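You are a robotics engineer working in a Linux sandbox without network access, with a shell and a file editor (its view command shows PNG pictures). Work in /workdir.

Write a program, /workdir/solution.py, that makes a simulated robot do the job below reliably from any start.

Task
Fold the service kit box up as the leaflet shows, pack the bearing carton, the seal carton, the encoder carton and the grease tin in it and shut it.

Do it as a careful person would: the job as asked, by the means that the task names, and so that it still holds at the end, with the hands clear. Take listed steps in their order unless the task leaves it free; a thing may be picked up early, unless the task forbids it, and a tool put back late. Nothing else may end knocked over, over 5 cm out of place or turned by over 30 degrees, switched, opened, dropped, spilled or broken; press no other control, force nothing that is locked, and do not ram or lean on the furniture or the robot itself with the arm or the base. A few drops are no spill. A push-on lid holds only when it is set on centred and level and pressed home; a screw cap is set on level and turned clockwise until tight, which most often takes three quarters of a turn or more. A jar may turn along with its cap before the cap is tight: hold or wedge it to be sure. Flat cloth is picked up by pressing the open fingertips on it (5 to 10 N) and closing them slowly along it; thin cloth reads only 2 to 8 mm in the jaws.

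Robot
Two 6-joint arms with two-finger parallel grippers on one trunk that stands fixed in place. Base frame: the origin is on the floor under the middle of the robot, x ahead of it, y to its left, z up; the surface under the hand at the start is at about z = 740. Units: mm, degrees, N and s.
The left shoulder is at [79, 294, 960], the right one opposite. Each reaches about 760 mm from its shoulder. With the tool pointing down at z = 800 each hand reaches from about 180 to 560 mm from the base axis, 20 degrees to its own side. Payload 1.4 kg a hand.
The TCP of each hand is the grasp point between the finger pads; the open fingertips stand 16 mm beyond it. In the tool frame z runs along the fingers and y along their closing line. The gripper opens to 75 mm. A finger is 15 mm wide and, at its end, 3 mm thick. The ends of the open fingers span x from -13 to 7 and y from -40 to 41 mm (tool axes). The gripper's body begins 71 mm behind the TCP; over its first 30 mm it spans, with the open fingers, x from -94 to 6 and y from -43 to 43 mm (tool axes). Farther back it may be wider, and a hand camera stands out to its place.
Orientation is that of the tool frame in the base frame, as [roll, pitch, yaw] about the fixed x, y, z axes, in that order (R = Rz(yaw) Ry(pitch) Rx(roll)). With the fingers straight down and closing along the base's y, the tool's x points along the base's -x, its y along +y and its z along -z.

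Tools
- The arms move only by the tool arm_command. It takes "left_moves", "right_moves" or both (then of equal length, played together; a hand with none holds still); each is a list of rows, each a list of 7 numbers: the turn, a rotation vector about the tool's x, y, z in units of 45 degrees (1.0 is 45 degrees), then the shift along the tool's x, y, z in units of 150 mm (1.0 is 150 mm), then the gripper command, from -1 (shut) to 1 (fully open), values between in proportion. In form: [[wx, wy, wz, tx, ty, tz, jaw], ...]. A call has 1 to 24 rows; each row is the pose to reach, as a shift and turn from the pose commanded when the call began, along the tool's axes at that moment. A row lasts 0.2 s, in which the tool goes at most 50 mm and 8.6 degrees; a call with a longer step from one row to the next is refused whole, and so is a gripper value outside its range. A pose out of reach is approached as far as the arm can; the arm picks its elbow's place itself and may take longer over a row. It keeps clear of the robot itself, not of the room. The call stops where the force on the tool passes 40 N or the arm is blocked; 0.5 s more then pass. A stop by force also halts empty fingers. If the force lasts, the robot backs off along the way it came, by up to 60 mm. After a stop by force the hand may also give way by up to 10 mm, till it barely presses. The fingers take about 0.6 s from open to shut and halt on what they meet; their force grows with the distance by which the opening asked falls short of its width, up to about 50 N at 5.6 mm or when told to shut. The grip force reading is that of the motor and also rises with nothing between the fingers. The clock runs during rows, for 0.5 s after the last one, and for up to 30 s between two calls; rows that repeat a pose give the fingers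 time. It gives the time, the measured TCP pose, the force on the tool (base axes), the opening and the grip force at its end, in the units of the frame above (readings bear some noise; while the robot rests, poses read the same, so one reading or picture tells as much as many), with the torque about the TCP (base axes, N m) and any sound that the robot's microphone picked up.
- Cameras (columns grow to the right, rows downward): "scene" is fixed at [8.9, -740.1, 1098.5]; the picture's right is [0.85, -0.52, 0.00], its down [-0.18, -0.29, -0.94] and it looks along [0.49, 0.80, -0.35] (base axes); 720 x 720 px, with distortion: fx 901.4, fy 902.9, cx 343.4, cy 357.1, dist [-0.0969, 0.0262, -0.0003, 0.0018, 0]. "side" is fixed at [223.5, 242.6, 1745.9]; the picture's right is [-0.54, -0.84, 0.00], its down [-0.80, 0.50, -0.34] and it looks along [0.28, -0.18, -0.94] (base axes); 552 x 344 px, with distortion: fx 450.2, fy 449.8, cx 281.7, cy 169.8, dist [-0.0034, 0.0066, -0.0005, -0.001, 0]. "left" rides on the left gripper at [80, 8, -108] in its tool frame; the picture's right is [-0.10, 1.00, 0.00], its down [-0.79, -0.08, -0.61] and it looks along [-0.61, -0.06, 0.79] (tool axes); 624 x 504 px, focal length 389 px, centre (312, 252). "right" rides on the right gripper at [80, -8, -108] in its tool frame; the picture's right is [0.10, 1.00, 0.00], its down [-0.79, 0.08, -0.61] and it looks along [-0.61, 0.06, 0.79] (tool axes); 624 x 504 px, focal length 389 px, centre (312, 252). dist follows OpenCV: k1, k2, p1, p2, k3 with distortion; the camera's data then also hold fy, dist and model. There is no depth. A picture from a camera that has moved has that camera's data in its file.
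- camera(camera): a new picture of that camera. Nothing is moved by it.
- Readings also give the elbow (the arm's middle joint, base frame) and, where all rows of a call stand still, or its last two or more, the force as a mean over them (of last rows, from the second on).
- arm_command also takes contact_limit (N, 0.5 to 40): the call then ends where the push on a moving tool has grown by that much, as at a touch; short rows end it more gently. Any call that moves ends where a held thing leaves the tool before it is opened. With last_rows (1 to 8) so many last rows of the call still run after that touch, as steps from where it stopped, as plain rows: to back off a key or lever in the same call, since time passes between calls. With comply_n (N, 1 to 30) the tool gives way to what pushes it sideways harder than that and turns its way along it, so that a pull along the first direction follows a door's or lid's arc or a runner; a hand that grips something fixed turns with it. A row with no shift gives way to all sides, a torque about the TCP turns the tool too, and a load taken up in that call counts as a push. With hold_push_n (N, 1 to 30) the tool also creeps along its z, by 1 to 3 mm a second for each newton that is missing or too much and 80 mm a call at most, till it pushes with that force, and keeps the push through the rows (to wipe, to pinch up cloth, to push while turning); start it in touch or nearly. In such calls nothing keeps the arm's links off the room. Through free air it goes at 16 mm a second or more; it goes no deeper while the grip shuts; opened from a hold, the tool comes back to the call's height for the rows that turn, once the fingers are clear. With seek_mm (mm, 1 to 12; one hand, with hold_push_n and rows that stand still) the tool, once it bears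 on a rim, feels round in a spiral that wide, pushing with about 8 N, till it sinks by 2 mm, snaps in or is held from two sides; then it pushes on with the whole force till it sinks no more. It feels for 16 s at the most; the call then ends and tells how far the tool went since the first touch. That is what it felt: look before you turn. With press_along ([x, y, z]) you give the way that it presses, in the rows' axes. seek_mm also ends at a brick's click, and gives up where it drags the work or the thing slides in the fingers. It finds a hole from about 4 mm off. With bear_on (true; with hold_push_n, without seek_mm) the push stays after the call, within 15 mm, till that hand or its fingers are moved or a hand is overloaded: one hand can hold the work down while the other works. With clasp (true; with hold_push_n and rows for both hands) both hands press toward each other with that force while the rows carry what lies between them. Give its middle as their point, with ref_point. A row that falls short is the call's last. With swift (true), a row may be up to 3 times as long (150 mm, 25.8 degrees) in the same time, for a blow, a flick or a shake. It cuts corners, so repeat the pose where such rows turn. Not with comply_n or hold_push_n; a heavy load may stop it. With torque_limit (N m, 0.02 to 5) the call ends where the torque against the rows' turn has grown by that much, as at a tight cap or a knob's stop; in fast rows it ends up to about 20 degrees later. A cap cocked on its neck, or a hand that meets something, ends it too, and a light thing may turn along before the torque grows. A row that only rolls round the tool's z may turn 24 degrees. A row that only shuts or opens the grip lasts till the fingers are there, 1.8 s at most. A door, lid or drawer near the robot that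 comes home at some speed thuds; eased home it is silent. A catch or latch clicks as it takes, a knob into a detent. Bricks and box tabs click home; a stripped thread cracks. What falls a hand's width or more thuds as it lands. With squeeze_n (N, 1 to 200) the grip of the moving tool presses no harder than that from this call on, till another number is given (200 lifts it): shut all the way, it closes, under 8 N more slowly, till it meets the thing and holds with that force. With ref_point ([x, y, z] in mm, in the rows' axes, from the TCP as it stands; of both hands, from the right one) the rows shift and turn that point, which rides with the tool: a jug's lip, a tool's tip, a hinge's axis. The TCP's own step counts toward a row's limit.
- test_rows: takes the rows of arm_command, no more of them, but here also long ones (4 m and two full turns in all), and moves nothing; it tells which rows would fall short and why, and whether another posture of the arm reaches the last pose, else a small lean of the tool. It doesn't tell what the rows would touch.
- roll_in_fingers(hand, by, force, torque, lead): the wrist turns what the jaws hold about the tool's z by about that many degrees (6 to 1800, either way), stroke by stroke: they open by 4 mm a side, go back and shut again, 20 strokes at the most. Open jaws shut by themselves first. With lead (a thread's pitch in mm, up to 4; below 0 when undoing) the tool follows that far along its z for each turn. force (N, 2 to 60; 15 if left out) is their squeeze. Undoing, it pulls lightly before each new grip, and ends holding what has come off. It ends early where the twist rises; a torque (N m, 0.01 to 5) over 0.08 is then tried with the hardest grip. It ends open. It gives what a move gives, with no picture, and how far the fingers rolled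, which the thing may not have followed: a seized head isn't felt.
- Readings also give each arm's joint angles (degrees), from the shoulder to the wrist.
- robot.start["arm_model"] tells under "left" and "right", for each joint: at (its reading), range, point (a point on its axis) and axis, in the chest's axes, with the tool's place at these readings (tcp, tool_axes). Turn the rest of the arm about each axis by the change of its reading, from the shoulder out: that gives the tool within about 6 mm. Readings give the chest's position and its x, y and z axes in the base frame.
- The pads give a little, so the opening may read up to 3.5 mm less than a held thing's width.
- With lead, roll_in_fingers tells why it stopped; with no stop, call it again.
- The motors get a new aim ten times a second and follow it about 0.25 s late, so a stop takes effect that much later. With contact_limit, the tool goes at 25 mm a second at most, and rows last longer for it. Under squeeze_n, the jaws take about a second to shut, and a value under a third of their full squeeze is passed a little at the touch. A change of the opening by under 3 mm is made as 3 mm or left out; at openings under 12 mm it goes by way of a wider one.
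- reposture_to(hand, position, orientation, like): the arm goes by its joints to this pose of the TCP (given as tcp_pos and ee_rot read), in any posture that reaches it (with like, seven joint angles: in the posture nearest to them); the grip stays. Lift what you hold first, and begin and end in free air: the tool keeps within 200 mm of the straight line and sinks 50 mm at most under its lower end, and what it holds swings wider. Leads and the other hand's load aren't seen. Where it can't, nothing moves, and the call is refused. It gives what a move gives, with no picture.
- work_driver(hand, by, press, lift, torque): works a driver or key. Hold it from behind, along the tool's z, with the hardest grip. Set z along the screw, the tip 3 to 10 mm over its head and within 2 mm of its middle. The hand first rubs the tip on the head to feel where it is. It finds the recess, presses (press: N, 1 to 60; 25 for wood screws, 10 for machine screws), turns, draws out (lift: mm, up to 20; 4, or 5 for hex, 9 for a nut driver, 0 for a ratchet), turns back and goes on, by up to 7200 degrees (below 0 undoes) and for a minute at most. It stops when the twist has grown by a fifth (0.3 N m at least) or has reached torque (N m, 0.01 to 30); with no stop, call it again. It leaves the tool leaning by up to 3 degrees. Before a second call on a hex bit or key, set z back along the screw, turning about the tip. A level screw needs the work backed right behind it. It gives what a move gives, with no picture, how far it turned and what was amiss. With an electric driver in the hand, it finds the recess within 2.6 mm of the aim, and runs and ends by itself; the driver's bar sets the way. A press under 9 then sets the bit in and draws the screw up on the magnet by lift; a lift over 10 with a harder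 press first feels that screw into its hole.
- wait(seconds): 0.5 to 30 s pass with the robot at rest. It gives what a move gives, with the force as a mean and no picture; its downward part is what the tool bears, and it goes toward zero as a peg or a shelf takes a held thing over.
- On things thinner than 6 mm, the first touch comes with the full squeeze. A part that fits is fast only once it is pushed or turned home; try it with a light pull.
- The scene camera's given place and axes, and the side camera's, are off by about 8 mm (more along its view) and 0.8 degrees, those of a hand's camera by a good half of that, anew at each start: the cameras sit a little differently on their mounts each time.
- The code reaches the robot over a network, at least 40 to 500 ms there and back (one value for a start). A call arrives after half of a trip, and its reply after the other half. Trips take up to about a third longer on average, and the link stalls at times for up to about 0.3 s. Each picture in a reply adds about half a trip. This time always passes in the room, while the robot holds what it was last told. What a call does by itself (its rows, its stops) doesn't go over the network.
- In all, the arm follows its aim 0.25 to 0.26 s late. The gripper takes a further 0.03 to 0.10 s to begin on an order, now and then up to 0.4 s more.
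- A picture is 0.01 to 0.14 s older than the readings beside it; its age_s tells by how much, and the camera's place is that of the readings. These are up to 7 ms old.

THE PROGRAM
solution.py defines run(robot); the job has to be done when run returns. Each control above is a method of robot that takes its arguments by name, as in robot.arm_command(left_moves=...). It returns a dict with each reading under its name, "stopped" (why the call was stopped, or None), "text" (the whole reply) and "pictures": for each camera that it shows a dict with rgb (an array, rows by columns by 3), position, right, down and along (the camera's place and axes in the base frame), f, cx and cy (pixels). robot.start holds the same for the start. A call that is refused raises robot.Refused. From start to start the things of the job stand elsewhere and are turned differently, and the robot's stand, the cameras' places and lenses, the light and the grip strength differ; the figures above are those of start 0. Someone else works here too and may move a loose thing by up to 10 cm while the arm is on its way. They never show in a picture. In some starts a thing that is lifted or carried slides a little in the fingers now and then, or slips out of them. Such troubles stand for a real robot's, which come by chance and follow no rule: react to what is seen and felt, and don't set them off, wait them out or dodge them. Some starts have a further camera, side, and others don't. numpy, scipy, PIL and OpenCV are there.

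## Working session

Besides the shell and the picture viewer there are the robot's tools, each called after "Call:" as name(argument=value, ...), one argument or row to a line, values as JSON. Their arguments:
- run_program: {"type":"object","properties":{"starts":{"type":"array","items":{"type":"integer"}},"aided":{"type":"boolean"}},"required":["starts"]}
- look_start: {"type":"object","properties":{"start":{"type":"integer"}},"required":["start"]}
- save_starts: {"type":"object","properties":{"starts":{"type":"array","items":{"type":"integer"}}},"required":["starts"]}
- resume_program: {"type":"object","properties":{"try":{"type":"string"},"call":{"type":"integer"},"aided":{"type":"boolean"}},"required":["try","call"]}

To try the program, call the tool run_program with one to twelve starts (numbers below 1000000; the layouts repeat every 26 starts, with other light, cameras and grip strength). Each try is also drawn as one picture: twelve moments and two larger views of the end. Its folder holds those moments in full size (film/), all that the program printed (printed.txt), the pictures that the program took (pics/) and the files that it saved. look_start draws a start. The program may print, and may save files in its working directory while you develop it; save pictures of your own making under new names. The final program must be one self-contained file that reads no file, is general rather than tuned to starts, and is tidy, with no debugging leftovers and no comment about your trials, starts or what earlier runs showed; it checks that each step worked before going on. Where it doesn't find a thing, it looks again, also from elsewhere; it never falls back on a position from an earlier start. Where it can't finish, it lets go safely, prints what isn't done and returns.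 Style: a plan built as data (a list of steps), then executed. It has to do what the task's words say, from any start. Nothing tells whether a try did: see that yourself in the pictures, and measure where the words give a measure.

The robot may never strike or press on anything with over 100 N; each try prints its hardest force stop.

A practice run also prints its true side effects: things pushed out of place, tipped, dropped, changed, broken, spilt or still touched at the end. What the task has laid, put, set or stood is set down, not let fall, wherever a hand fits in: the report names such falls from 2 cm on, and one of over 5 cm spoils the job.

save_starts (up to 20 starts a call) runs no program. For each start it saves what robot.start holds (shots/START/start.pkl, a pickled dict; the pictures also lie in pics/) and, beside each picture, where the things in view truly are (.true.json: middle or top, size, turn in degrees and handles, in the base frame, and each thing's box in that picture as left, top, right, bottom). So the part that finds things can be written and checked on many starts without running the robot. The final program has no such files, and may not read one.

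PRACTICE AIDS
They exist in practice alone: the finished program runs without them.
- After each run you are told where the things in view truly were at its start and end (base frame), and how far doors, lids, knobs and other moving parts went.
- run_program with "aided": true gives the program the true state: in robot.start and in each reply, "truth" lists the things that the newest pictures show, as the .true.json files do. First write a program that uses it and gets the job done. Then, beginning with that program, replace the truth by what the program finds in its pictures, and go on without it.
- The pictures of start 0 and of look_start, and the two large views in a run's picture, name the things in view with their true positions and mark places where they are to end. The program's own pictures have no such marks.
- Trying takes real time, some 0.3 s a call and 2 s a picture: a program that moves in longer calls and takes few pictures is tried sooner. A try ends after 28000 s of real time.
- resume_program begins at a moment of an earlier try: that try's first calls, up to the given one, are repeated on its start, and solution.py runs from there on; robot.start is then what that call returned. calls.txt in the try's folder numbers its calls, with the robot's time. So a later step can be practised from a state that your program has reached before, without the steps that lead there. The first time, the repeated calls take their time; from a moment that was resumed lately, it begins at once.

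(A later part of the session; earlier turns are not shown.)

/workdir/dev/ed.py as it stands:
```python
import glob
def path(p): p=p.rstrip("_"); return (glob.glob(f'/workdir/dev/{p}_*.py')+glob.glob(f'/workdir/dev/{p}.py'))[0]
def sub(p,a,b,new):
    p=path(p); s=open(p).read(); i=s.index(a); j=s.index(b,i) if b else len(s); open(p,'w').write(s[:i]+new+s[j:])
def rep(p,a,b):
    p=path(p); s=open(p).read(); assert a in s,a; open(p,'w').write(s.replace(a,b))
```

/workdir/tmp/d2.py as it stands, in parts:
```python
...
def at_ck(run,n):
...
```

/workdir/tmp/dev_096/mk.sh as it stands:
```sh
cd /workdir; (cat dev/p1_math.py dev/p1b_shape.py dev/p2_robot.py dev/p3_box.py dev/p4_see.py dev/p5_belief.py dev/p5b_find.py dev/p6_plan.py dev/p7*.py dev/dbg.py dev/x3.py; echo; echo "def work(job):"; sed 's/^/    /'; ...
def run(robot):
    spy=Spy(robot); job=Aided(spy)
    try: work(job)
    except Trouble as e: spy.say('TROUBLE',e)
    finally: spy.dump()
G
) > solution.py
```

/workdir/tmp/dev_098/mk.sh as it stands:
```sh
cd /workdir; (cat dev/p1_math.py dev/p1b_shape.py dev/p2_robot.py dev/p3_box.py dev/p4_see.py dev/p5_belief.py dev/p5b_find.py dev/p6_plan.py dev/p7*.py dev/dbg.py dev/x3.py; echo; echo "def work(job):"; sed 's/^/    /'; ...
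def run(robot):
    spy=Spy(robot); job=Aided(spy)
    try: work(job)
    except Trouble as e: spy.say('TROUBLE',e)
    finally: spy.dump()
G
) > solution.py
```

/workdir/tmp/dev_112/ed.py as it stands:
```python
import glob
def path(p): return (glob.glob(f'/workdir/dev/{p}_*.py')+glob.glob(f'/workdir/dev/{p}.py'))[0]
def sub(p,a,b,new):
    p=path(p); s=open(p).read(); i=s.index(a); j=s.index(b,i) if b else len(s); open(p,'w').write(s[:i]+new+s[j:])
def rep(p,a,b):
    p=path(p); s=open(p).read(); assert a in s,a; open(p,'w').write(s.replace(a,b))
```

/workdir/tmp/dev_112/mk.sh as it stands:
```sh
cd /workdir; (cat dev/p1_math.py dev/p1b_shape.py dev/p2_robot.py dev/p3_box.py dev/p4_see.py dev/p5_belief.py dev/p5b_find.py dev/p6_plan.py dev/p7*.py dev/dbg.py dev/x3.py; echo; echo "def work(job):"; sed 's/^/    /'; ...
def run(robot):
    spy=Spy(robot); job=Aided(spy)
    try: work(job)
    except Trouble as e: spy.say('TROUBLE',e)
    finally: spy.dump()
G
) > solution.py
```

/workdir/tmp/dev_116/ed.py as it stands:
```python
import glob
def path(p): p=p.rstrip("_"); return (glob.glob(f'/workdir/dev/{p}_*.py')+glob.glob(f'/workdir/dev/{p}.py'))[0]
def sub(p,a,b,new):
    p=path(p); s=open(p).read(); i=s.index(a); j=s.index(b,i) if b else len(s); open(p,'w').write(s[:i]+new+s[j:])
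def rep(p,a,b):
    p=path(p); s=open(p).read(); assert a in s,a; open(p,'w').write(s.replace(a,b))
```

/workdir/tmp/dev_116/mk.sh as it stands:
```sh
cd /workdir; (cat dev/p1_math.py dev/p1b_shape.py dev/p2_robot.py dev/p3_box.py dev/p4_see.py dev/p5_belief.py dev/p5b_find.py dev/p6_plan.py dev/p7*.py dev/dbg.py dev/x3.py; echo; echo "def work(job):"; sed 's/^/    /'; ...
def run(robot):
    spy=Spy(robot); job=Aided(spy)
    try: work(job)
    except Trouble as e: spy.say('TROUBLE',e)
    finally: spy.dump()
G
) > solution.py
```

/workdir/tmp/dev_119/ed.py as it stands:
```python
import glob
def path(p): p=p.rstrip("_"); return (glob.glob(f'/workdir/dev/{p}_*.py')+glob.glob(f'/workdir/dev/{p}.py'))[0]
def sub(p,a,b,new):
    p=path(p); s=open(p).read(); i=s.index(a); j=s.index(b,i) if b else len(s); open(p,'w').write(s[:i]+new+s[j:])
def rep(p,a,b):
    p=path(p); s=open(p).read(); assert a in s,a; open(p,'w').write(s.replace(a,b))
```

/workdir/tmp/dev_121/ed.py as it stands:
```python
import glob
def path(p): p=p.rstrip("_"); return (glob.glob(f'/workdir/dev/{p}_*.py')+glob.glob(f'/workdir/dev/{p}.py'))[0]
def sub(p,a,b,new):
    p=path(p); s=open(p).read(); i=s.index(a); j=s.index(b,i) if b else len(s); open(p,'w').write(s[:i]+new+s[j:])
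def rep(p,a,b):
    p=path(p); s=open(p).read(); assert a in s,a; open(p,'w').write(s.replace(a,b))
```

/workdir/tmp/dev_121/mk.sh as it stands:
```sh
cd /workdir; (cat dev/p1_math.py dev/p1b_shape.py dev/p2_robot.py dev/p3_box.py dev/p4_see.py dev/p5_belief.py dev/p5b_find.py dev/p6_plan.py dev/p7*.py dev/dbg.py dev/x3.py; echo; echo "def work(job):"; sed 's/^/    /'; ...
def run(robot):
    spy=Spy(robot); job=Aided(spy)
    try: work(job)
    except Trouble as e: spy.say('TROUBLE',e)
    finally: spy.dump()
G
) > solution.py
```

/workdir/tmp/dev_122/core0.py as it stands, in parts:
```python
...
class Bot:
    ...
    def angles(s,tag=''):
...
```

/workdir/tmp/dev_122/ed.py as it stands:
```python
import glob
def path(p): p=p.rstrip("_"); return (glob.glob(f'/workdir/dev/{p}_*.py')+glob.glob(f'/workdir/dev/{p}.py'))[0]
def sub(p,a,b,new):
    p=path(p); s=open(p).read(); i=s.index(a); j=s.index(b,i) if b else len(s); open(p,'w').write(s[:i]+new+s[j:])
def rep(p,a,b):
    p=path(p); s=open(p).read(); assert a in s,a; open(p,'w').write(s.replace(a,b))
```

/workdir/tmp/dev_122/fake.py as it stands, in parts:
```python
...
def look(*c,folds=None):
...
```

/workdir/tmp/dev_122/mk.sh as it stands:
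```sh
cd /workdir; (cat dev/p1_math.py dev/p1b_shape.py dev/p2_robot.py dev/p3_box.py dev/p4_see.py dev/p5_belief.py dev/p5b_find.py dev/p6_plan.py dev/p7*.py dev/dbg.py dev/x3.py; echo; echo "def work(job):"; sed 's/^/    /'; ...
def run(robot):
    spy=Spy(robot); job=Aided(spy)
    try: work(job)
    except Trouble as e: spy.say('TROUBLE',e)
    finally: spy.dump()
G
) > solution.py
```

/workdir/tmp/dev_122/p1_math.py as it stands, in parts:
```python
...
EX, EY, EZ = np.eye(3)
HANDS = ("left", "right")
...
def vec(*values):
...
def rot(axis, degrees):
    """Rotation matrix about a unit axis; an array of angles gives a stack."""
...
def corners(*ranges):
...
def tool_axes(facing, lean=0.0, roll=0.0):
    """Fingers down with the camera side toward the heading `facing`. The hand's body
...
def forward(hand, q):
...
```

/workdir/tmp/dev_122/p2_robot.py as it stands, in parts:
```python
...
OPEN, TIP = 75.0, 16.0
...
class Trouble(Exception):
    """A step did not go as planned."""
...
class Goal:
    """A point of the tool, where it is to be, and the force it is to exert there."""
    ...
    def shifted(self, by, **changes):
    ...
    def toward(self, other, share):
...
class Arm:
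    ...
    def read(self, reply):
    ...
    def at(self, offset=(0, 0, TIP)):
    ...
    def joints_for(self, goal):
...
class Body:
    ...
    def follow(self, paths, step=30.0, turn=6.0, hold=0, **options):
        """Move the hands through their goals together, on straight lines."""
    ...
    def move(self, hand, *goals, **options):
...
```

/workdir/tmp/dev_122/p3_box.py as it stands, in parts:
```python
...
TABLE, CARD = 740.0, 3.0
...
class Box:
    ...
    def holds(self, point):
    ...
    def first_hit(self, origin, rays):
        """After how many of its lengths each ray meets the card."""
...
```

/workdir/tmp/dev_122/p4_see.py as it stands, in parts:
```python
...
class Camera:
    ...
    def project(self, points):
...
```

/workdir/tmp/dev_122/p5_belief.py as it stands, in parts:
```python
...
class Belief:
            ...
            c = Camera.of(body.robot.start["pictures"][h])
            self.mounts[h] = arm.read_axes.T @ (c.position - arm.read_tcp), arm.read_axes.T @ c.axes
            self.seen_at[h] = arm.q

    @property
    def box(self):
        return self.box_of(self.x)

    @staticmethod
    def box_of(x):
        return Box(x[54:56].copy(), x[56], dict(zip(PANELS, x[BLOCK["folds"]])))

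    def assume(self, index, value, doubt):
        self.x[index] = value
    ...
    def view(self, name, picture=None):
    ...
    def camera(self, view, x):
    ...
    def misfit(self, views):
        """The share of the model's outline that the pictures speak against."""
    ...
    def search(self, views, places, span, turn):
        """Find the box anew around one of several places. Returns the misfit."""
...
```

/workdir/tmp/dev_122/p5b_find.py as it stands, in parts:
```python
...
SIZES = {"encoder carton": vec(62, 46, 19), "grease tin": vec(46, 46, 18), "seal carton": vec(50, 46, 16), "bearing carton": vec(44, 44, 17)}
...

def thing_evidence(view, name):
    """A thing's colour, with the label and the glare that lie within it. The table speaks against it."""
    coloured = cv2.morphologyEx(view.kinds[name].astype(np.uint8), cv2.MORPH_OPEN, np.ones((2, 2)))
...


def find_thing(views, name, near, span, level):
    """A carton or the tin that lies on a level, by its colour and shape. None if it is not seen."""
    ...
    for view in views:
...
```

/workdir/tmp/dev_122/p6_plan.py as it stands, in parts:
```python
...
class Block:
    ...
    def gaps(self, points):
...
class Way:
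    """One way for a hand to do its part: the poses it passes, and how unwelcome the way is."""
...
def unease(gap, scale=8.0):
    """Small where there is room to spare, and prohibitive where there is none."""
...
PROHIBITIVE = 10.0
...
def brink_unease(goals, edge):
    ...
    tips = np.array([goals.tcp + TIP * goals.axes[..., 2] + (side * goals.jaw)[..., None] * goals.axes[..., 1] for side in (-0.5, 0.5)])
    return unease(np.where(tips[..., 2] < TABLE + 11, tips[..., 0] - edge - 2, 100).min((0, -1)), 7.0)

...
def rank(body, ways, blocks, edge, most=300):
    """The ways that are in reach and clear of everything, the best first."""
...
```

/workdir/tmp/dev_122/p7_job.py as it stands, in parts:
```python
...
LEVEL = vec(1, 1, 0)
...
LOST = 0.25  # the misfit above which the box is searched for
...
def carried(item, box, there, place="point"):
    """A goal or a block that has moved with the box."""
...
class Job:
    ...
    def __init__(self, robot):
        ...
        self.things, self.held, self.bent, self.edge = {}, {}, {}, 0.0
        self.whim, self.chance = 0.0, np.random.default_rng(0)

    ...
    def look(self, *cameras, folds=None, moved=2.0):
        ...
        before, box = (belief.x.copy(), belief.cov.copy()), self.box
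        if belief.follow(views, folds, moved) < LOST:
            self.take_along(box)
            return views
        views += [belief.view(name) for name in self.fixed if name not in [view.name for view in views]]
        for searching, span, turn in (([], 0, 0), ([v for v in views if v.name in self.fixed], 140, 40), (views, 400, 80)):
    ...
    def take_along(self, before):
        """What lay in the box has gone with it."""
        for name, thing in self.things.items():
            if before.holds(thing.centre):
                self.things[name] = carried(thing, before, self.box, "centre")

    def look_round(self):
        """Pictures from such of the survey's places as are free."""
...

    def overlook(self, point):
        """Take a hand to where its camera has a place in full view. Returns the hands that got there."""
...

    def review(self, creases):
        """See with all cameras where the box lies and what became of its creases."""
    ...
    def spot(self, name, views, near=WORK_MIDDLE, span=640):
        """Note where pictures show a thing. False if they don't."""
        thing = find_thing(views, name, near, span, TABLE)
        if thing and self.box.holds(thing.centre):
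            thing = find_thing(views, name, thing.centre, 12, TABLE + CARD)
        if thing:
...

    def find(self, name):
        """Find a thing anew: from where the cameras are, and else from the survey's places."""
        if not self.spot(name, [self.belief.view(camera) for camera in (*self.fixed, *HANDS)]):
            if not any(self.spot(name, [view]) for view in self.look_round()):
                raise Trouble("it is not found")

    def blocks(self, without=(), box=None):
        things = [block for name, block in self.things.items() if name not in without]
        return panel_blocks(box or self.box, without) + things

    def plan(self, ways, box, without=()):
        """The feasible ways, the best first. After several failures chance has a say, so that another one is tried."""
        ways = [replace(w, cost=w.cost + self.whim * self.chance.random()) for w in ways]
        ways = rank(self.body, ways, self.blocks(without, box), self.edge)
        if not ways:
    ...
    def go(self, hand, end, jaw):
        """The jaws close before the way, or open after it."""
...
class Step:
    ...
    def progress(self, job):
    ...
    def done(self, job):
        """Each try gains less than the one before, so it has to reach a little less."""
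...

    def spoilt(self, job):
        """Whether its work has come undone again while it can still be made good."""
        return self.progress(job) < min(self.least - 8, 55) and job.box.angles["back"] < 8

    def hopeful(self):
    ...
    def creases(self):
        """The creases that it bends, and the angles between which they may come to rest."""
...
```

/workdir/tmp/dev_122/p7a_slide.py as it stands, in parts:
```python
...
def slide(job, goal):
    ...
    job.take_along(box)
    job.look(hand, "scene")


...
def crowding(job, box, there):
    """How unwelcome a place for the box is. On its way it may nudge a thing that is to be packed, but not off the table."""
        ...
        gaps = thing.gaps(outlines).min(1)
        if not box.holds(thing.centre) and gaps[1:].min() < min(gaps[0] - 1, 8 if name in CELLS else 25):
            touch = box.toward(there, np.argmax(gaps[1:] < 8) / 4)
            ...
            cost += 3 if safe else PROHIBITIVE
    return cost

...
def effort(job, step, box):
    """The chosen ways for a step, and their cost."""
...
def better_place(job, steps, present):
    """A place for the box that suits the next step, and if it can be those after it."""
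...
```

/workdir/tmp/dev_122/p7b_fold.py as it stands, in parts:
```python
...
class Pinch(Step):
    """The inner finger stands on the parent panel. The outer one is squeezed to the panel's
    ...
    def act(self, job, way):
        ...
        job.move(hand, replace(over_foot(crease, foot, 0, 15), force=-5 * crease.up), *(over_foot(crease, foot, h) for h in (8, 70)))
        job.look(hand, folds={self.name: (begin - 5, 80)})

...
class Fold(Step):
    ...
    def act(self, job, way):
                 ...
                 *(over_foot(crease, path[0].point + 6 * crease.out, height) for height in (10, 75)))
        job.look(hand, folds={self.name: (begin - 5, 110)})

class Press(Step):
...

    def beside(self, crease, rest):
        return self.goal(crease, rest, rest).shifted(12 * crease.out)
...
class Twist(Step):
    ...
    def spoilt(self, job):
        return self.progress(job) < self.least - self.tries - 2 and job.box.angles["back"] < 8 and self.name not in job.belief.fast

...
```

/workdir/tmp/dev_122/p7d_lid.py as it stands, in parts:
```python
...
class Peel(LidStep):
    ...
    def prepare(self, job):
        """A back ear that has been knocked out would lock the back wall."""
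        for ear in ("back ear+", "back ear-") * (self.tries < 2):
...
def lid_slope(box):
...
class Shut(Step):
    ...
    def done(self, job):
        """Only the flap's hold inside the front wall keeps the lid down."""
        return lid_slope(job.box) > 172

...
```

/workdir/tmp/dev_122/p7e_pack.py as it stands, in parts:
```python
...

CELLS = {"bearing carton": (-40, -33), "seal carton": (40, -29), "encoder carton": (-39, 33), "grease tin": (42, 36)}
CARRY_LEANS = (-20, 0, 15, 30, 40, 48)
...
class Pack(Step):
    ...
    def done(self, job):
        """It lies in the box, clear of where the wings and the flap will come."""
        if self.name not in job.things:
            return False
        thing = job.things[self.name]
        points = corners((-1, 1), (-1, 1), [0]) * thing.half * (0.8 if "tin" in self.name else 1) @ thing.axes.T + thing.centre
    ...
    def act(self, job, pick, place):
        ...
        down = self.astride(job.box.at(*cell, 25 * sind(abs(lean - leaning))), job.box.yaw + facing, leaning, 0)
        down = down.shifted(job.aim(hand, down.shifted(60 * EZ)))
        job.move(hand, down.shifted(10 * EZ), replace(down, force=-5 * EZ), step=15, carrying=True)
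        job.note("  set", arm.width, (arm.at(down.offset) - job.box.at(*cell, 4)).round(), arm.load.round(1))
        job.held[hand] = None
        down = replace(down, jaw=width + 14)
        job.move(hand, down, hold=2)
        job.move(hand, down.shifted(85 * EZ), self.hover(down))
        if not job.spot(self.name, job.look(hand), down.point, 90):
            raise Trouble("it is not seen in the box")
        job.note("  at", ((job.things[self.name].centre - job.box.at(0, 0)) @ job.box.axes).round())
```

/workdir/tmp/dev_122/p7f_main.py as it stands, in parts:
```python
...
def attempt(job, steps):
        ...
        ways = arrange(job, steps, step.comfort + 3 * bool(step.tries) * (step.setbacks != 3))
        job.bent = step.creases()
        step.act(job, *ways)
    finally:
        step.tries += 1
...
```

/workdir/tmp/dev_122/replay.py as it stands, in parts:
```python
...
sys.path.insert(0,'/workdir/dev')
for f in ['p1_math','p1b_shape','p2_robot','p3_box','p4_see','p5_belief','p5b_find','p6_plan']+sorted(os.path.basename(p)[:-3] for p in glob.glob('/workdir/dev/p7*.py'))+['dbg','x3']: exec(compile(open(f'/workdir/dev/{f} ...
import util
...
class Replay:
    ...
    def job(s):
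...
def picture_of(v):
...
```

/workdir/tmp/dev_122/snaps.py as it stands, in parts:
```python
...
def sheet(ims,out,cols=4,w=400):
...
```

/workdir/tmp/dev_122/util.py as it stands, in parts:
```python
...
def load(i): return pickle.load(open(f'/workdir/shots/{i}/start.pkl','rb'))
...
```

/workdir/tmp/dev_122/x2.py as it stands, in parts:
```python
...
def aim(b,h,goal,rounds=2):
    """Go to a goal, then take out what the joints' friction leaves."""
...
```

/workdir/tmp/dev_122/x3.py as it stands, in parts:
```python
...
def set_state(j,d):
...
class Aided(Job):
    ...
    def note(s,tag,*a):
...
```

```bash
cd /workdir/dev; cat > ../tmp/e2.py <<'EOF'
from ed import *
# 1. packed
rep('p7','''        for name, thing in self.things.items():
            if before.holds(thing.centre):
                self.things[name] = carried(thing, before, self.box, "centre")
''','''        for name in filter(self.packed, SIZES):
            self.things[name] = carried(self.things[name], before, self.box, "centre")

    def packed(self, name):
        """Whether a thing was last seen on the box's floor."""
        return name in SIZES and name in self.things and self.things[name].centre[2] - self.things[name].half[2] > TABLE + 1
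''')
rep('p7e','''        if self.name not in job.things:
            return False
''','''        if not job.packed(self.name):
            return False
''')
# 2. evidence
sub('p5b','def thing_evidence','def find_thing','''def thing_evidence(view, name, box):
    """A thing's colour, with the label and the glare that lie within it. The table speaks against it, and so does card too low to hide it."""
    coloured = cv2.morphologyEx(view.kinds[name].astype(np.uint8), cv2.MORPH_OPEN, np.ones((2, 2)))
    for contour in cv2.findContours(coloured, cv2.RETR_EXTERNAL, cv2.CHAIN_APPROX_SIMPLE)[0]:
        cv2.fillConvexPoly(coloured, cv2.convexHull(contour), 1)
    eye, rays = view.camera.position, view.camera.rays(np.dstack(np.meshgrid(*(np.arange(1.5, size, 4) for size in view.size))))
    low = np.abs(eye[2] + np.minimum(box.first_hit(eye, rays), 1e6) * rays[..., 2] - TABLE) < 12
    low = cv2.resize(low.astype(np.uint8), coloured.shape[::-1], interpolation=cv2.INTER_NEAREST) > coloured
    return np.where(view.kinds["table"] & ~view.bright | view.kinds["card"] & low, -1.0, coloured)


''')
rep('p5b','def find_thing(views, name, near, span, level):','def find_thing(views, name, box, near, span, level):')
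rep('p5b','thing_evidence(view, name)\n        if','thing_evidence(view, name, box)\n        if')
rep('p7','find_thing(views, name, near, span, TABLE)','find_thing(views, name, self.box, near, span, TABLE)')
rep('p7','find_thing(views, name, thing.centre, 12, TABLE + CARD)','find_thing(views, name, self.box, thing.centre, 12, TABLE + CARD)')
# 3. overlook, find
sub('p7','    def overlook','    def review','''    def overlook(self, point, probes=()):
        """Take a hand to where its camera has a place in full view, and the box hides few of the probes. Returns the hands that got there."""
        ways = [Way(hand, [Goal(point, tool_axes(facing, lean), OPEN, vec(-25, 0, far))], abs(lean - 10) / 30 + (220 - far) / 80)
                for hand, facing, lean, far in product(HANDS, range(0, 360, 30), (-25, -10, 10, 30), (220, 160))]
        eyes = np.array([way.goals[0].tcp + way.goals[0].axes @ self.belief.mounts[way.hand][0] for way in ways])
        hidden = sum((self.box.first_hit(probe, eyes - probe) < 1 for probe in probes), np.zeros(len(ways)))
        for way in rank(self.body, [replace(w, cost=w.cost + h) for w, h in zip(ways, hidden)], self.blocks(), self.edge)[:3]:
            if self.go(way.hand, self.arms[way.hand].joints_for(way.goals[0]), OPEN):
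                return [way.hand]
        return []

''')
sub('p7','    def find(self','    def blocks','''    def find(self, name):
        """Find a thing anew. In or near the box, which may hide it, a hand looks from above. The survey's places come last."""
        last, middle = self.things.get(name), self.box.at(0, 0, 10)
        glimpsed = self.spot(name, [self.belief.view(camera) for camera in (*self.fixed, *HANDS)])
        if glimpsed and np.linalg.norm(self.things[name].centre - middle) > 150:
            return
        for place in [self.things[name].centre for _ in range(glimpsed)] + [last.centre if last else middle, middle]:
            hands = self.overlook(place, place + corners((-20, 20), (-20, 20), [8]))
            if hands and self.spot(name, self.look(*hands), place, 150):
                return
        if not glimpsed and not any(self.spot(name, [view]) for view in self.look_round()):
            raise Trouble("it is not found")

''')
rep('p7e','''        down = down.shifted(job.aim(hand, down.shifted(60 * EZ)))
''','''        job.move(hand, down.shifted(60 * EZ), carrying=True)
        down = down.shifted(job.aim(hand, down.shifted(26 * EZ)))
''')
rep('p7e','''        job.held[hand] = None
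''','''        job.held[hand], job.things[self.name] = None, replace(thing, centre=down.point * LEVEL + thing.centre[2] * EZ)
''')
rep('p7e','''        if not job.spot(self.name, job.look(hand), down.point, 90):
            raise Trouble("it is not seen in the box")
''','''        if not (job.spot(self.name, job.look(hand), down.point, 90) and self.done(job)):
            job.find(self.name)
''')
rep('p7e','(-40, -33), "seal carton": (40, -29), "encoder carton": (-39, 33), "grease tin": (42, 36)','(-40, -30), "seal carton": (40, -27), "encoder carton": (-39, 35), "grease tin": (42, 37)')
# 4. brink
rep('p6','''    return unease(np.where(tips[..., 2] < TABLE + 11, tips[..., 0] - edge - 2, 100).min((0, -1)), 7.0)''',
'''    return unease(np.where(tips[..., 2] < TABLE + 11, tips[..., 0] - edge - 2, 100).min((0, -1)), 7.0) * goals.force.any((-1, -2))''')
# 5. slide
rep('p7a','''    job.look(hand, "scene")
''','''    views = job.look(hand, *job.fixed)
    for name in SIZES.keys() & job.things.keys():
        if not job.packed(name):
            job.spot(name, views, job.things[name].centre, 200)
''')
sub('p7a','        if not box.holds(thing.centre) and','    return cost','''        if not job.packed(name) and gaps[1:].min() < min(gaps[0] - 1, 8 if name in SIZES else 25):
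            pushed = carried(thing, box.toward(there, np.argmax(gaps[1:] < 8) / 4), there, "centre").centre
            way, room = np.linalg.norm(pushed - thing.centre), min(pushed[0], thing.centre[0]) - job.edge
            safe = name in SIZES and pushed[0] > job.edge + 15
            cost += 2 + way / 100 + np.interp(room - way / 4, (0, 50), (5, 0)) if safe else PROHIBITIVE
''')
# 7. unsure
rep('p7','''        self.whim, self.chance = 0.0, np.random.default_rng(0)''','''        self.unsure, self.whim, self.chance = False, 0.0, np.random.default_rng(0)''')
rep('p7','''        if belief.follow(views, folds, moved) < LOST:
            self.take_along(box)
            return views
''','''        misfit = belief.follow(views, folds, moved)
        self.unsure |= bool(folds) and max(belief.misfit([view]) for view in views) > LOST
        if misfit < LOST:
            self.take_along(box)
            return views
''')
rep('p7f','''        job.bent = step.creases()
        step.act(job, *ways)
''','''        job.bent, job.unsure = step.creases(), False
        step.act(job, *ways)
        if job.unsure:
            job.note("UNSURE")
            job.review(job.bent)
''')
rep('p7b','job.look(hand, folds={self.name: (begin - 5, 80)})','job.look(hand, folds={self.name: (begin - 5, 80)}, moved=5)')
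rep('p7b','job.look(hand, folds={self.name: (begin - 5, 110)})','job.look(hand, folds={self.name: (begin - 5, 110)}, moved=5)')
# 8. spoilt
rep('p7','''        return self.progress(job) < min(self.least - 8, 55) and job.box.angles["back"] < 8''','''        return self.progress(job) < self.least - self.tries - 2 and job.box.angles["back"] < 8 and self.name not in job.belief.fast''')
rep('p7b','''    def spoilt(self, job):
        return self.progress(job) < self.least - self.tries - 2 and job.box.angles["back"] < 8 and self.name not in job.belief.fast

''','')
rep('p7b','''    def beside(self, crease, rest):''','''    def spoilt(self, job):
        return self.progress(job) < 70 and super().spoilt(job)

    def beside(self, crease, rest):''')
sub('p7d','''        """A back ear that has been''','    @staticmethod','''        """A back ear that has been knocked out would lock the back wall, and a wing that leans out would miss the box."""
        for name in ("back ear+", "back ear-", "wing+", "wing-") * (self.tries < 2):
            job.review({name: (55, 105)})
            if job.box.angles[name] < 79:
                raise Trouble(f"the {name} stands in its way")

''')
rep('p7d','lid_slope(job.box) > 172','lid_slope(job.box) > 175')
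EOF
PYTHONPATH=. python3 ../tmp/e2.py && bash mk.sh < ../tmp/full.txt && cd .. && python3 -c "import solution" && cat tmp/t5.py
```

```text
exec(open('/workdir/dev/replay.py').read())
def show(run,ns,out,cols=3,w=520):
    R=Replay(run); ims=[]
    for n in ns:
        k=max(int(f.split('_')[-1][:-4]) for f in glob.glob(R.dir+'/look_*.pkl') if int(f.split('_')[-1][:-4])<n)
        d,cams,kw,T,n1=pickle.load(open(f'{R.dir}/look_{k}.pkl','rb')); j=R.job(); set_state(j,d); R.n=k
        vs=[j.belief.view(c) for c in dict.fromkeys(cams+('scene',)*bool(kw.get('folds')))]
        pre=[overlay(v,j.box,(0,0,255)) for v in vs]
        m=j.belief.follow(vs,kw.get('folds') or {},2)
        print(n,cams,kw,m,[agreement(v,j.box) for v in vs])
        ims+=[crop(v,j.box,overlay(v,j.box,im=p)) for v,p in zip(vs,pre)]
    sheet(ims,out,cols,w)
if __name__=='__main__':
    show(sys.argv[1],[int(a) for a in sys.argv[2:]],'/workdir/tmp/o.png')
```

```bash
cd /workdir; cat > tmp/t12.py <<'EOF'
exec(open('/workdir/dev/replay.py').read())
import re
for run in sys.argv[1:]:
    R=Replay(run); L=open(R.dir+'/trace.txt').read().split('\n')
    looks=sorted(int(f.split('_')[-1][:-4]) for f in glob.glob(R.dir+'/look_*.pkl'))
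    first=[int(l.split()[0]) for l in L if '  set ' in l]
    if not first: continue
    end=[int(l.split()[0]) for l in L if '== shut' in l]+[10**6]
    out=[]
    for k in [x for x in looks if first[0]<x<end[0]]:
        d,cams,kw,T,n1=pickle.load(open(f'{R.dir}/look_{k}.pkl','rb')); j=R.job(); set_state(j,d); R.n=k; j.unsure=False
        try: vs=j.look(*cams,**kw)
        except Trouble: continue
        now={t['name']:t for n in range(k+1,n1+1) for t in (R.log[n][2].get('truth') or [])}
        for name in SIZES:
            if name in now and '' in T and np.linalg.norm(np.array(now[name]['centre'][:2])-T['']['centre'][:2])<90 and now[name]['centre'][2]<760 and name not in j.held.values():
                true=np.array(now[name]['centre'])-T['']['centre']+j.box.at(0,0)
                for v in vs:
                    t0=time.process_time(); ok=j.spot(name,[v],true,90)
                    out.append('%d%s%s:%s'%(k,name[0],v.name[:2],'%.0f'%np.linalg.norm((j.things[name].centre-true)[:2]) if ok else '-'))
    print(run,' '.join(out),'%.2fs'%(time.process_time()-t0))
EOF
python3 tmp/t12.py 122_start51 122_start41 122_start39 122_start28 122_start47 122_start30
```

```text
122_start51 907bri:- 915bsc:- 915bsi:- 915ble:- 947bsc:- 947bsi:- 947ble:- 979bsc:- 979bsi:- 979ble:- 1011bsc:- 1011bsi:- 1011ble:- 1043bsc:- 1043bsi:- 1043ble:- 1075bsc:- 1075bsi:- 1075ble:- 0.28s
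122_start41 959bri:- 967bsc:- 967bsi:- 967ble:16 978bri:- 986bsc:- 986bsi:- 986ble:16 997bri:- 1005bsc:- 1005bsi:- 1005ble:16 1016bri:- 1024bsc:- 1024bsi:- 1024ble:16 1035bri:- 1043bsc:- 1043bsi:- 1043ble:16 1054bri:1 1068bsc:- 1068bsi:- 1068ble:15 1078ble:13 1088ble:13 1088bsc:- 1092bri:- 1101bri:3 1108sri:1 1108bri:2 1122ssc:- 1122ssi:- 1122sle:2 1122bsc:- 1122bsi:- 1122ble:7 1138ssc:- 1138ssi:- 1138sle:2 1138bsc:- 1138bsi:- 1138ble:7 1154ssc:- 1154ssi:- 1154sle:2 1154bsc:- 1154bsi:- 1154ble:7 1170ssc:- 1170ssi:- 1170sle:2 1170bsc:- 1170bsi:- 1170ble:7 1186ssc:- 1186ssi:- 1186sle:2 1186bsc:- 1186bsi:- 1186ble:7 1202ssc:- 1202ssi:- 1202sle:2 1202bsc:- 1202bsi:- 1202ble:7 0.73s
122_start39 932bri:- 940bsc:- 940bsi:- 940bri:3 951ble:- 967ble:- 975ble:- 985ble:3 985bsc:- 989bri:- 1003bsc:- 1003bsi:- 1003bri:1 1013bri:- 1022bri:- 1028sri:- 1028bri:- 1036ssc:- 1036ssi:4 1036sri:1 1036bsc:- 1036bsi:- 1036bri:2 1047sle:3 1047ble:- 1056ble:- 1062sle:2 1062ble:- 1071sle:- 1071ble:- 1080sle:1 1080ble:- 1086sle:2 1086ble:- 1094sle:- 1094ssc:- 1094ssi:3 1094ble:- 1094bsc:- 1094bsi:- 1104sle:2 1104ble:- 1110gle:2 1110sle:2 1110ble:- 0.11s
122_start28 804bri:- 812bsc:- 812bsi:- 812bri:- 826ble:16 840ble:- 849ble:- 859ble:- 859bsc:- 863bri:- 872bri:2 878sri:2 878bri:2 887sle:- 887ble:- 895sle:2 895ble:- 902sle:2 902ble:- 910sle:- 910ble:- 918sle:- 918ble:- 924gle:1 924sle:1 924ble:- 0.04s
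122_start47 921bri:1 930ble:12 939ble:13 939bsc:- 943bri:- 951bri:2 958sri:1 958bri:2 967sle:- 967ble:- 976sle:5 976ble:7 982ele:2 982sle:5 982ble:- 990ele:- 990sle:- 990ble:- 999ele:1 999sle:- 999ble:15 1006ele:1 1006gle:- 1006sle:3 1006ble:16 0.59s
122_start30 791bri:3 799bri:- 807bri:3 814sri:2 814bri:2 822sri:1 822bri:1 831sri:1 831ssc:- 831bri:8 831bsc:- 835sle:- 835ble:- 843sle:- 843ble:2 850ele:2 850sle:- 850ble:1 858ele:- 858sle:- 858ble:- 866ele:2 866sle:- 866ble:- 873ele:2 873gle:2 873sle:1 873ble:- 0.29s
```

```bash
cd /workdir; cat > tmp/t13.py <<'EOF'
exec(open('/workdir/dev/replay.py').read())
ims=[]
for a in sys.argv[1:]:
    run,k,cam=a.split('@'); k=int(k); R=Replay(run); name='bearing carton'
    d,cams,kw,T,n1=pickle.load(open(f'{R.dir}/look_{k}.pkl','rb')); j=R.job(); set_state(j,d); R.n=k; j.unsure=False
    vs=j.look(*cams,**kw); v=[v for v in vs if v.name==cam][0]
    true=np.array(T[name]['centre'])-T['']['centre']+j.box.at(0,0); ok=j.spot(name,[v],true,90)
    im=picture_of(v); e=thing_evidence(v,name,j.box); ev=np.dstack([(e+1)*127]*3).astype(np.uint8)
    for c,col in ((true,(255,0,255)),)+(((j.things[name].centre,(255,0,0)),) if ok else ()):
        for p in v.camera.project(corners((-22,22),(-22,22),(-8,8))@rot(EZ,T[name]['yaw']).T+c*LEVEL+751*EZ):
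            for i in (im,ev): cv2.circle(i,tuple(p.astype(int)),2,col,-1)
    ims+=[im,ev]
sheet(ims,'/workdir/tmp/o.png',4,400)
EOF
python3 tmp/t13.py 122_start41@967@left 122_start51@907@right 122_start47@930@left 122_start28@804@right
```

```text
(no output)
```

View /workdir/tmp/o.png

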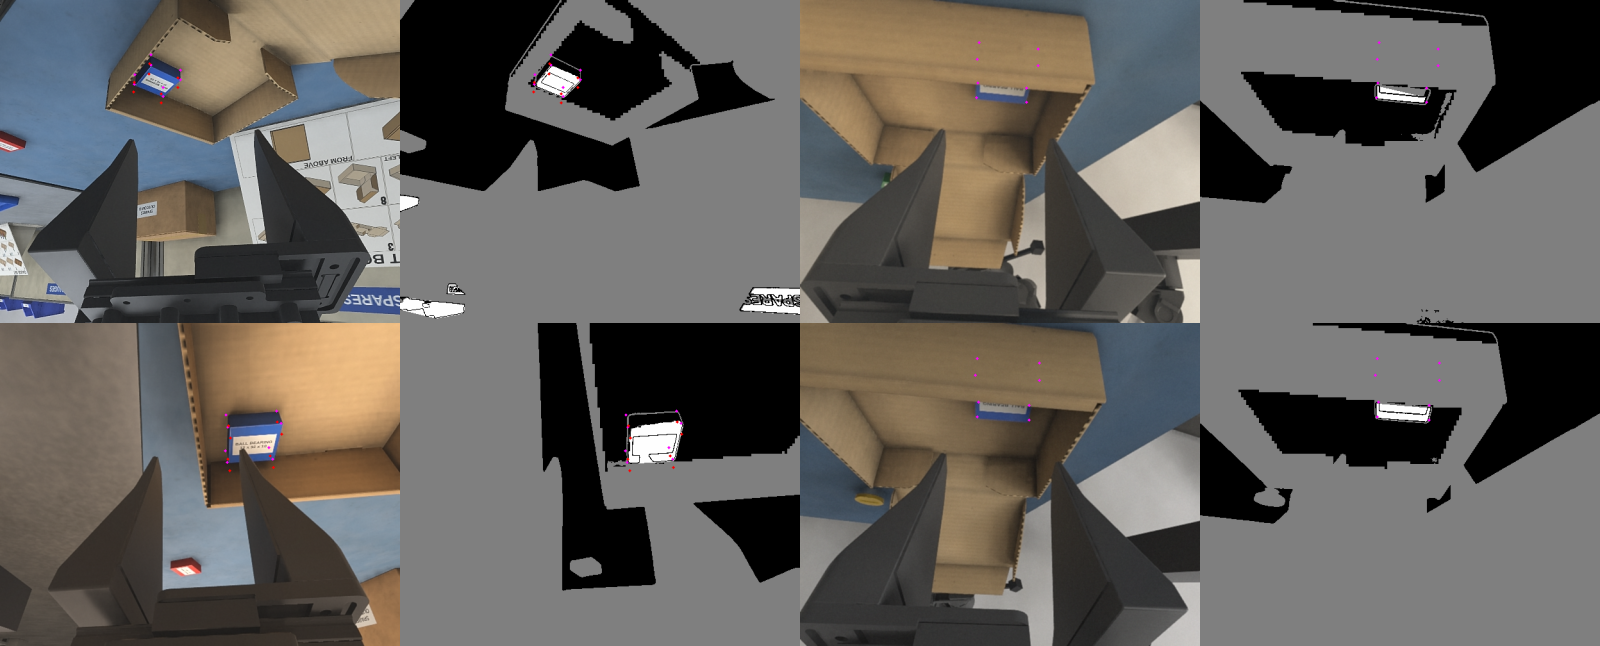

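```bash
cd /workdir/dev; cat > ../tmp/e2.py <<'EOF'
from ed import *
sub('p5b','    low = np.abs(eye[2]','def find_thing','''    heights = (eye[2] + np.minimum(box.first_hit(eye, rays), 1e6) * rays[..., 2] - TABLE).astype(np.float32)
    heights = np.abs(cv2.resize(heights, coloured.shape[::-1], interpolation=cv2.INTER_NEAREST))
    against = view.kinds["table"] & ~view.bright & (heights > 300) | view.kinds["card"] & (heights < 12) & (coloured == 0)
    return np.where(against, -1.0, coloured)


''')
rep('p5b','''The table speaks against it, and so does card too low to hide it."""''','''Beside
    the box the table speaks against it, and on the box such card as is too low to hide it."""''')
EOF
PYTHONPATH=. python3 ../tmp/e2.py; cd ..; python3 tmp/t12.py 122_start41 122_start39 122_start28 122_start47 122_start30
```

```text
122_start41 959bri:- 967bsc:- 967bsi:- 967ble:2 978bri:- 986bsc:- 986bsi:- 986ble:3 997bri:- 1005bsc:- 1005bsi:- 1005ble:2 1016bri:- 1024bsc:- 1024bsi:- 1024ble:2 1035bri:- 1043bsc:- 1043bsi:- 1043ble:2 1054bri:1 1068bsc:- 1068bsi:- 1068ble:1 1078ble:1 1088ble:1 1088bsc:- 1092bri:- 1101bri:3 1108sri:1 1108bri:1 1122ssc:- 1122ssi:- 1122sle:2 1122bsc:- 1122bsi:- 1122ble:1 1138ssc:- 1138ssi:- 1138sle:2 1138bsc:- 1138bsi:- 1138ble:2 1154ssc:- 1154ssi:- 1154sle:2 1154bsc:- 1154bsi:- 1154ble:2 1170ssc:- 1170ssi:- 1170sle:2 1170bsc:- 1170bsi:- 1170ble:2 1186ssc:- 1186ssi:- 1186sle:2 1186bsc:- 1186bsi:- 1186ble:1 1202ssc:- 1202ssi:- 1202sle:2 1202bsc:- 1202bsi:- 1202ble:2 0.51s
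122_start39 932bri:- 940bsc:- 940bsi:- 940bri:1 951ble:10 967ble:2 975ble:1 985ble:2 985bsc:- 989bri:- 1003bsc:- 1003bsi:- 1003bri:0 1013bri:- 1022bri:1 1028sri:- 1028bri:- 1036ssc:- 1036ssi:4 1036sri:1 1036bsc:- 1036bsi:- 1036bri:1 1047sle:3 1047ble:2 1056ble:- 1062sle:2 1062ble:- 1071sle:- 1071ble:- 1080sle:1 1080ble:- 1086sle:2 1086ble:- 1094sle:- 1094ssc:- 1094ssi:3 1094ble:- 1094bsc:- 1094bsi:- 1104sle:2 1104ble:- 1110gle:2 1110sle:2 1110ble:- 0.08s
122_start28 804bri:2 812bsc:- 812bsi:- 812bri:1 826ble:2 840ble:3 849ble:2 859ble:1 859bsc:- 863bri:- 872bri:3 878sri:2 878bri:3 887sle:- 887ble:- 895sle:2 895ble:- 902sle:2 902ble:- 910sle:- 910ble:- 918sle:- 918ble:- 924gle:1 924sle:1 924ble:- 0.04s
122_start47 921bri:1 930ble:2 939ble:6 939bsc:- 943bri:- 951bri:1 958sri:1 958bri:1 967sle:- 967ble:- 976sle:5 976ble:1 982ele:2 982sle:5 982ble:2 990ele:- 990sle:- 990ble:- 999ele:1 999sle:- 999ble:5 1006ele:1 1006gle:- 1006sle:3 1006ble:4 0.61s
122_start30 791bri:2 799bri:- 807bri:3 814sri:2 814bri:1 822sri:1 822bri:2 831sri:1 831ssc:- 831bri:2 831bsc:- 835sle:- 835ble:- 843sle:- 843ble:1 850ele:2 850sle:- 850ble:1 858ele:- 858sle:- 858ble:- 866ele:2 866sle:- 866ble:- 873ele:2 873gle:2 873sle:1 873ble:- 0.30s
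```

```bash
cd /workdir; cat dev/dry.py tmp/d1.py tmp/d2.py
```

```text
exec(open('/workdir/dev/replay.py').read())
ROOMS=pickle.load(open('/workdir/tmp/rooms.pkl','rb'))
class Still:
    Refused=ValueError
    def __init__(s,i): s.start=util.load(i)
def dry(i):
    job=Job(Still(i)); job.note=lambda *a:None; job.ck=lambda:None
    c,y=util.box_truth(i); job.belief.x[54:57]=c[0],c[1],np.degrees(y)
    job.edge,extra=ROOMS[i]; job.things.update({k:Block(*v) for k,v in extra.items()})
    T=util.truth(i)
    for n in SIZES:
        t=T[n]; job.things[n]=Block(vec(*t.get('centre',t.get('middle'))),rot(EZ,t['yaw']),SIZES[n]/2)
    return job
def setbox(job,b):
    job.belief.x[54:57]=(*b.centre,b.yaw)
    for n,a in b.angles.items(): job.belief.x[FOLD[n]]=a
exec(open('/workdir/dev/dry.py').read())
for i in range(26):
    job=dry(i); t=time.time(); plan=make_plan(job); c,w=effort(job,Pinch("top",20,12),job.box)
    print(i,job.box.centre.round(),round(job.box.yaw),job.edge,'%.1f'%c,w and (w[0].hand,w[0].detail[0].stance),[str(s) for s in plan[:4]],'%.0fs'%(time.time()-t))
exec(open('/workdir/dev/dry.py').read())
def at_ck(run,n):
    R=Replay(run); k=max(int(f.split('_')[-1][:-4]) for f in glob.glob(R.dir+'/ck_*.pkl') if int(f.split('_')[-1][:-4])<=n)
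    j=R.job(); j.note=print; set_state(j,pickle.load(open(f'{R.dir}/ck_{k}.pkl','rb'))[0]); return j
def why(job,step):
    box=job.box
    places = np.array(list(product(range(330, 570, 25), range(-200, 201, 40), np.arange(-75, 76, 15) + 180 * round(box.yaw / 180))), float)
    boxes = [replace(box, centre=p[:2], yaw=p[2]) for p in places]
    rough=rough_effort(job,step,box,places); out=[]
    for k in np.argsort(rough):
        if rough[k]>8 or len(out)>9: break
        if overhangs(boxes[k],job.edge) or crowding(job,box,boxes[k])>=10: continue
        c=effort(job,step,boxes[k])[0]
        if c<10: out.append((round(c,1),places[k].tolist(),round(rough[k],1),round(float(crowding(job,box,boxes[k])),1)))
    print(box.centre,box.yaw,job.edge,{n[0]:t.centre[:2].round().tolist() for n,t in job.things.items()})
    for o in sorted(out)[:12]: print('  ',o)
    print(len(out),(rough<8).sum(),flush=True); b=better_place(job,[step],20); print('better',b and (b.centre,b.yaw),flush=True)
if __name__=='__main__':
    for run,n in (('121_start21',701),('121_start25',656),('121_start15',717),('121_start13',646)):
        why(at_ck(run,n),Pinch('wing-',35,30))
```

```bash
cd /workdir; cat > tmp/d3.py <<'EOF'
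__name__='x'
exec(open('/workdir/tmp/d2.py').read())
for run,n in (('121_start21',701),('121_start25',656),('121_start15',717),('121_start13',646),('122_start36',490)):
    j=at_ck(run,n); t=time.time(); st=Pinch('wing-',35,30); b=better_place(j,[st],20)
    print(run,j.box.centre,j.box.yaw,j.edge,{k[0]:v.centre[:2].round().tolist() for k,v in j.things.items()},'->',b and (b.centre,b.yaw,effort(j,st,b)[0],crowding(j,j.box,b)),'%.0fs'%(time.time()-t),flush=True)
for run,n in (('122_start51',900),('122_start41',950),('122_start28',800),('122_start30',780)):
    j=at_ck(run,n); j.go=lambda h,q,jaw:(print('  ',h,forward(h,q)[0],forward(h,q)[1][:,2]),True)[1]
    for cell in CELLS.values():
        p=j.box.at(*cell,8); print(run,p); j.overlook(p,p+corners((-20,20),(-20,20),[8]))
EOF
python3 tmp/d3.py
```

```text
121_start21 [478.8 -87.7] 45.50925013452321 342.0 {'l': [869.0, -67.0], 'e': [706.0, 350.0], 'g': [408.0, 258.0], 's': [425.0, -431.0], 'b': [502.0, -473.0]} -> (array([555., -80.]), np.float64(15.0), np.float64(1.8498129246112816), np.float64(0.0)) 8s
121_start25 [428.8 -48.6] 31.120414904395535 282.0 {'l': [774.0, -38.0], 'e': [582.0, 351.0], 'g': [444.0, 455.0], 's': [595.0, -321.0], 'b': [369.0, -451.0]} -> (array([505.,  40.]), np.float64(15.0), np.float64(1.4519951018845532), np.float64(0.0)) 7s
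121_start15 [481.5  -3.2] 45.57446957289488 346.0 {'l': [884.0, 124.0], 'e': [397.0, 363.0], 'g': [516.0, 476.0], 's': [454.0, -417.0], 'b': [549.0, -225.0]} -> (array([555.,   0.]), np.float64(15.0), np.float64(1.8521537413982798), np.float64(0.0)) 7s
121_start13 [371.  -15.6] 23.054981204724857 288.0 {'l': [824.0, 133.0], 'e': [448.0, 495.0], 'g': [359.0, 417.0], 's': [715.0, -271.0], 'b': [577.0, -233.0]} -> (array([555.,  40.]), np.float64(30.0), np.float64(1.018489824308145), np.float64(0.0)) 8s
122_start36 [408.6 155.3] 179.93845024395029 248.0 {'l': [810.0, 178.0], 'e': [562.0, 445.0], 'g': [443.0, 415.0], 's': [280.0, -172.0], 'b': [671.0, -140.0]} -> (array([530.,  40.]), np.float64(150.0), np.float64(3.482016245333726), np.float64(5.291096148239886)) 6s
122_start51 [482.3  -0.4 751. ]
   left [381.7  61.6 939.6] [ 0.5 -0.3 -0.8]
122_start51 [560.2  17.8 751. ]
   right [457.  -31.7 942. ] [ 0.5  0.3 -0.8]
122_start51 [470.9  63.6 751. ]
   left [431.   93.1 968.8] [ 0.2 -0.1 -1. ]
122_start51 [550.  81. 751.]
   left [451.6 146.3 938.4] [ 0.5 -0.3 -0.8]
122_start41 [501.7 -39.9 751. ]
   left [393.1  16.1 932.6] [ 0.4 -0.3 -0.9]
122_start41 [577.7 -15.  751. ]
   right [468.5 -86.9 928.9] [ 0.4  0.3 -0.9]
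122_start41 [484.7  22.8 751. ]
   right [422.7 -97.  930.1] [ 0.2  0.5 -0.9]
122_start41 [562.   47.1 751. ]
   left [454.9 103.9 932. ] [ 0.4 -0.3 -0.9]
122_start28 [475.2  -4.3 751. ]
   left [365.3  69.8 925.3] [ 0.4 -0.2 -0.9]
122_start28 [551.7  19.3 751. ]
   right [440.9 -44.6 931. ] [ 0.4  0.2 -0.9]
122_start28 [459.3  58.8 751. ]
   right [397.  -54.1 930.6] [ 0.3  0.4 -0.9]
122_start28 [537.   81.7 751. ]
   right [425.9  17.7 932.4] [ 0.4  0.2 -0.9]
122_start30 [582.5 -79.9 751. ]
   right [ 473.5 -143.3  935.1] [ 0.5  0.3 -0.8]
122_start30 [512.4 -41.2 751. ]
   right [ 402.8 -102.4  935.4] [ 0.4  0.3 -0.9]
122_start30 [ 548.1 -135.   751. ]
   right [ 439.1 -198.9  935.4] [ 0.5  0.3 -0.8]
122_start30 [477.7 -95.  751. ]
   right [ 428.1 -122.6  966.5] [ 0.2  0.1 -1. ]
```

```bash
cd /workdir; cat > dev/final.py <<'EOF'
"""Builds the self-contained program: python3 dev/final.py OUT"""
import ast,glob,re,sys,collections
parts=['p0_head','p1_math','p1b_shape','p2_robot','p3_box','p4_see','p5_belief','p5b_find','p6_plan']
files=[f'/workdir/dev/{p}.py' for p in parts]+sorted(glob.glob('/workdir/dev/p7*.py'))
text=''.join(open(f).read() for f in files)
text=''.join(l for l in text.splitlines(True) if not re.match(r'\s*(job\.note\(|job\.ck\(|self\.robot\.say\(|self\.note\()',l))
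assert not re.search(r'\bspy\b|\.note\(|\.ck\(|\.say\(|truth|pickle',text)
text=re.sub(r'\n{4,}','\n\n\n',text)
tree=ast.parse(text); open(sys.argv[1],'w').write(text)
loads=collections.Counter(n.id for n in ast.walk(tree) if isinstance(n,ast.Name) and isinstance(n.ctx,ast.Load))
attrs=collections.Counter(n.attr for n in ast.walk(tree) if isinstance(n,ast.Attribute) and isinstance(n.ctx,ast.Load))
for n in ast.walk(tree):
    if isinstance(n,(ast.FunctionDef,ast.ClassDef)) and not loads[n.name]+attrs[n.name] and not n.name.startswith('__') and n.name!='run': print('unused def',n.name)
    if isinstance(n,(ast.Import,ast.ImportFrom)):
        for a in n.names:
            if not loads[a.asname or a.name]: print('unused import',a.name)
    if isinstance(n,ast.Name) and isinstance(n.ctx,ast.Store) and n.id.isupper() and not loads[n.id]+attrs[n.id]: print('unused const',n.id)
    if isinstance(n,ast.Attribute) and isinstance(n.ctx,ast.Store) and not attrs[n.attr]: print('unused attr',n.attr)
    if isinstance(n,ast.FunctionDef):
        used={m.id for m in ast.walk(n) if isinstance(m,ast.Name) and isinstance(m.ctx,ast.Load)}
        for m in ast.walk(n):
            if isinstance(m,ast.Name) and isinstance(m.ctx,ast.Store) and m.id not in used and m.id!='_': print('unused var',n.name,m.id)
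import builtins
stored={n.id for n in ast.walk(tree) if isinstance(n,ast.Name) and isinstance(n.ctx,ast.Store)}|{n.name for n in ast.walk(tree) if isinstance(n,(ast.FunctionDef,ast.ClassDef,ast.ExceptHandler))}|{n.arg for n in ast.walk(tree) if isinstance(n,ast.arg)}|{(a.asname or a.name) for n in ast.walk(tree) if isinstance(n,(ast.Import,ast.ImportFrom)) for a in n.names}
print('undefined',[k for k in loads if k not in stored and not hasattr(builtins,k)])
L=text.splitlines(); print(len(L),'lines; longest',sorted(map(len,L))[-5:],'over 150:',sum(len(l)>150 for l in L))
EOF
cat > dev/p0_head.py <<'EOF'
"""Folds the service kit box, packs the three cartons and the tin in it, and shuts it.

The plan is a list of steps (make_plan). Each step offers many ways for the hands to do it; the easiest that is in
reach and clear of everything is taken, and the box is slid to a better place if there is none. The box, its folds and
the errors of the arms and cameras are tracked in the pictures, and a step is repeated until they show it to be done.
Units: mm, degrees, N.
"""
EOF
python3 dev/final.py tmp/final.py; bash dev/mk.sh < tmp/full.txt; python3 -c "import solution"
```

```text
unused const TIPS
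unused const FINGERS
unused const BEYOND_FINGERS
undefined []
2563 lines; longest [145, 149, 149, 152, 156] over 150: 2
```

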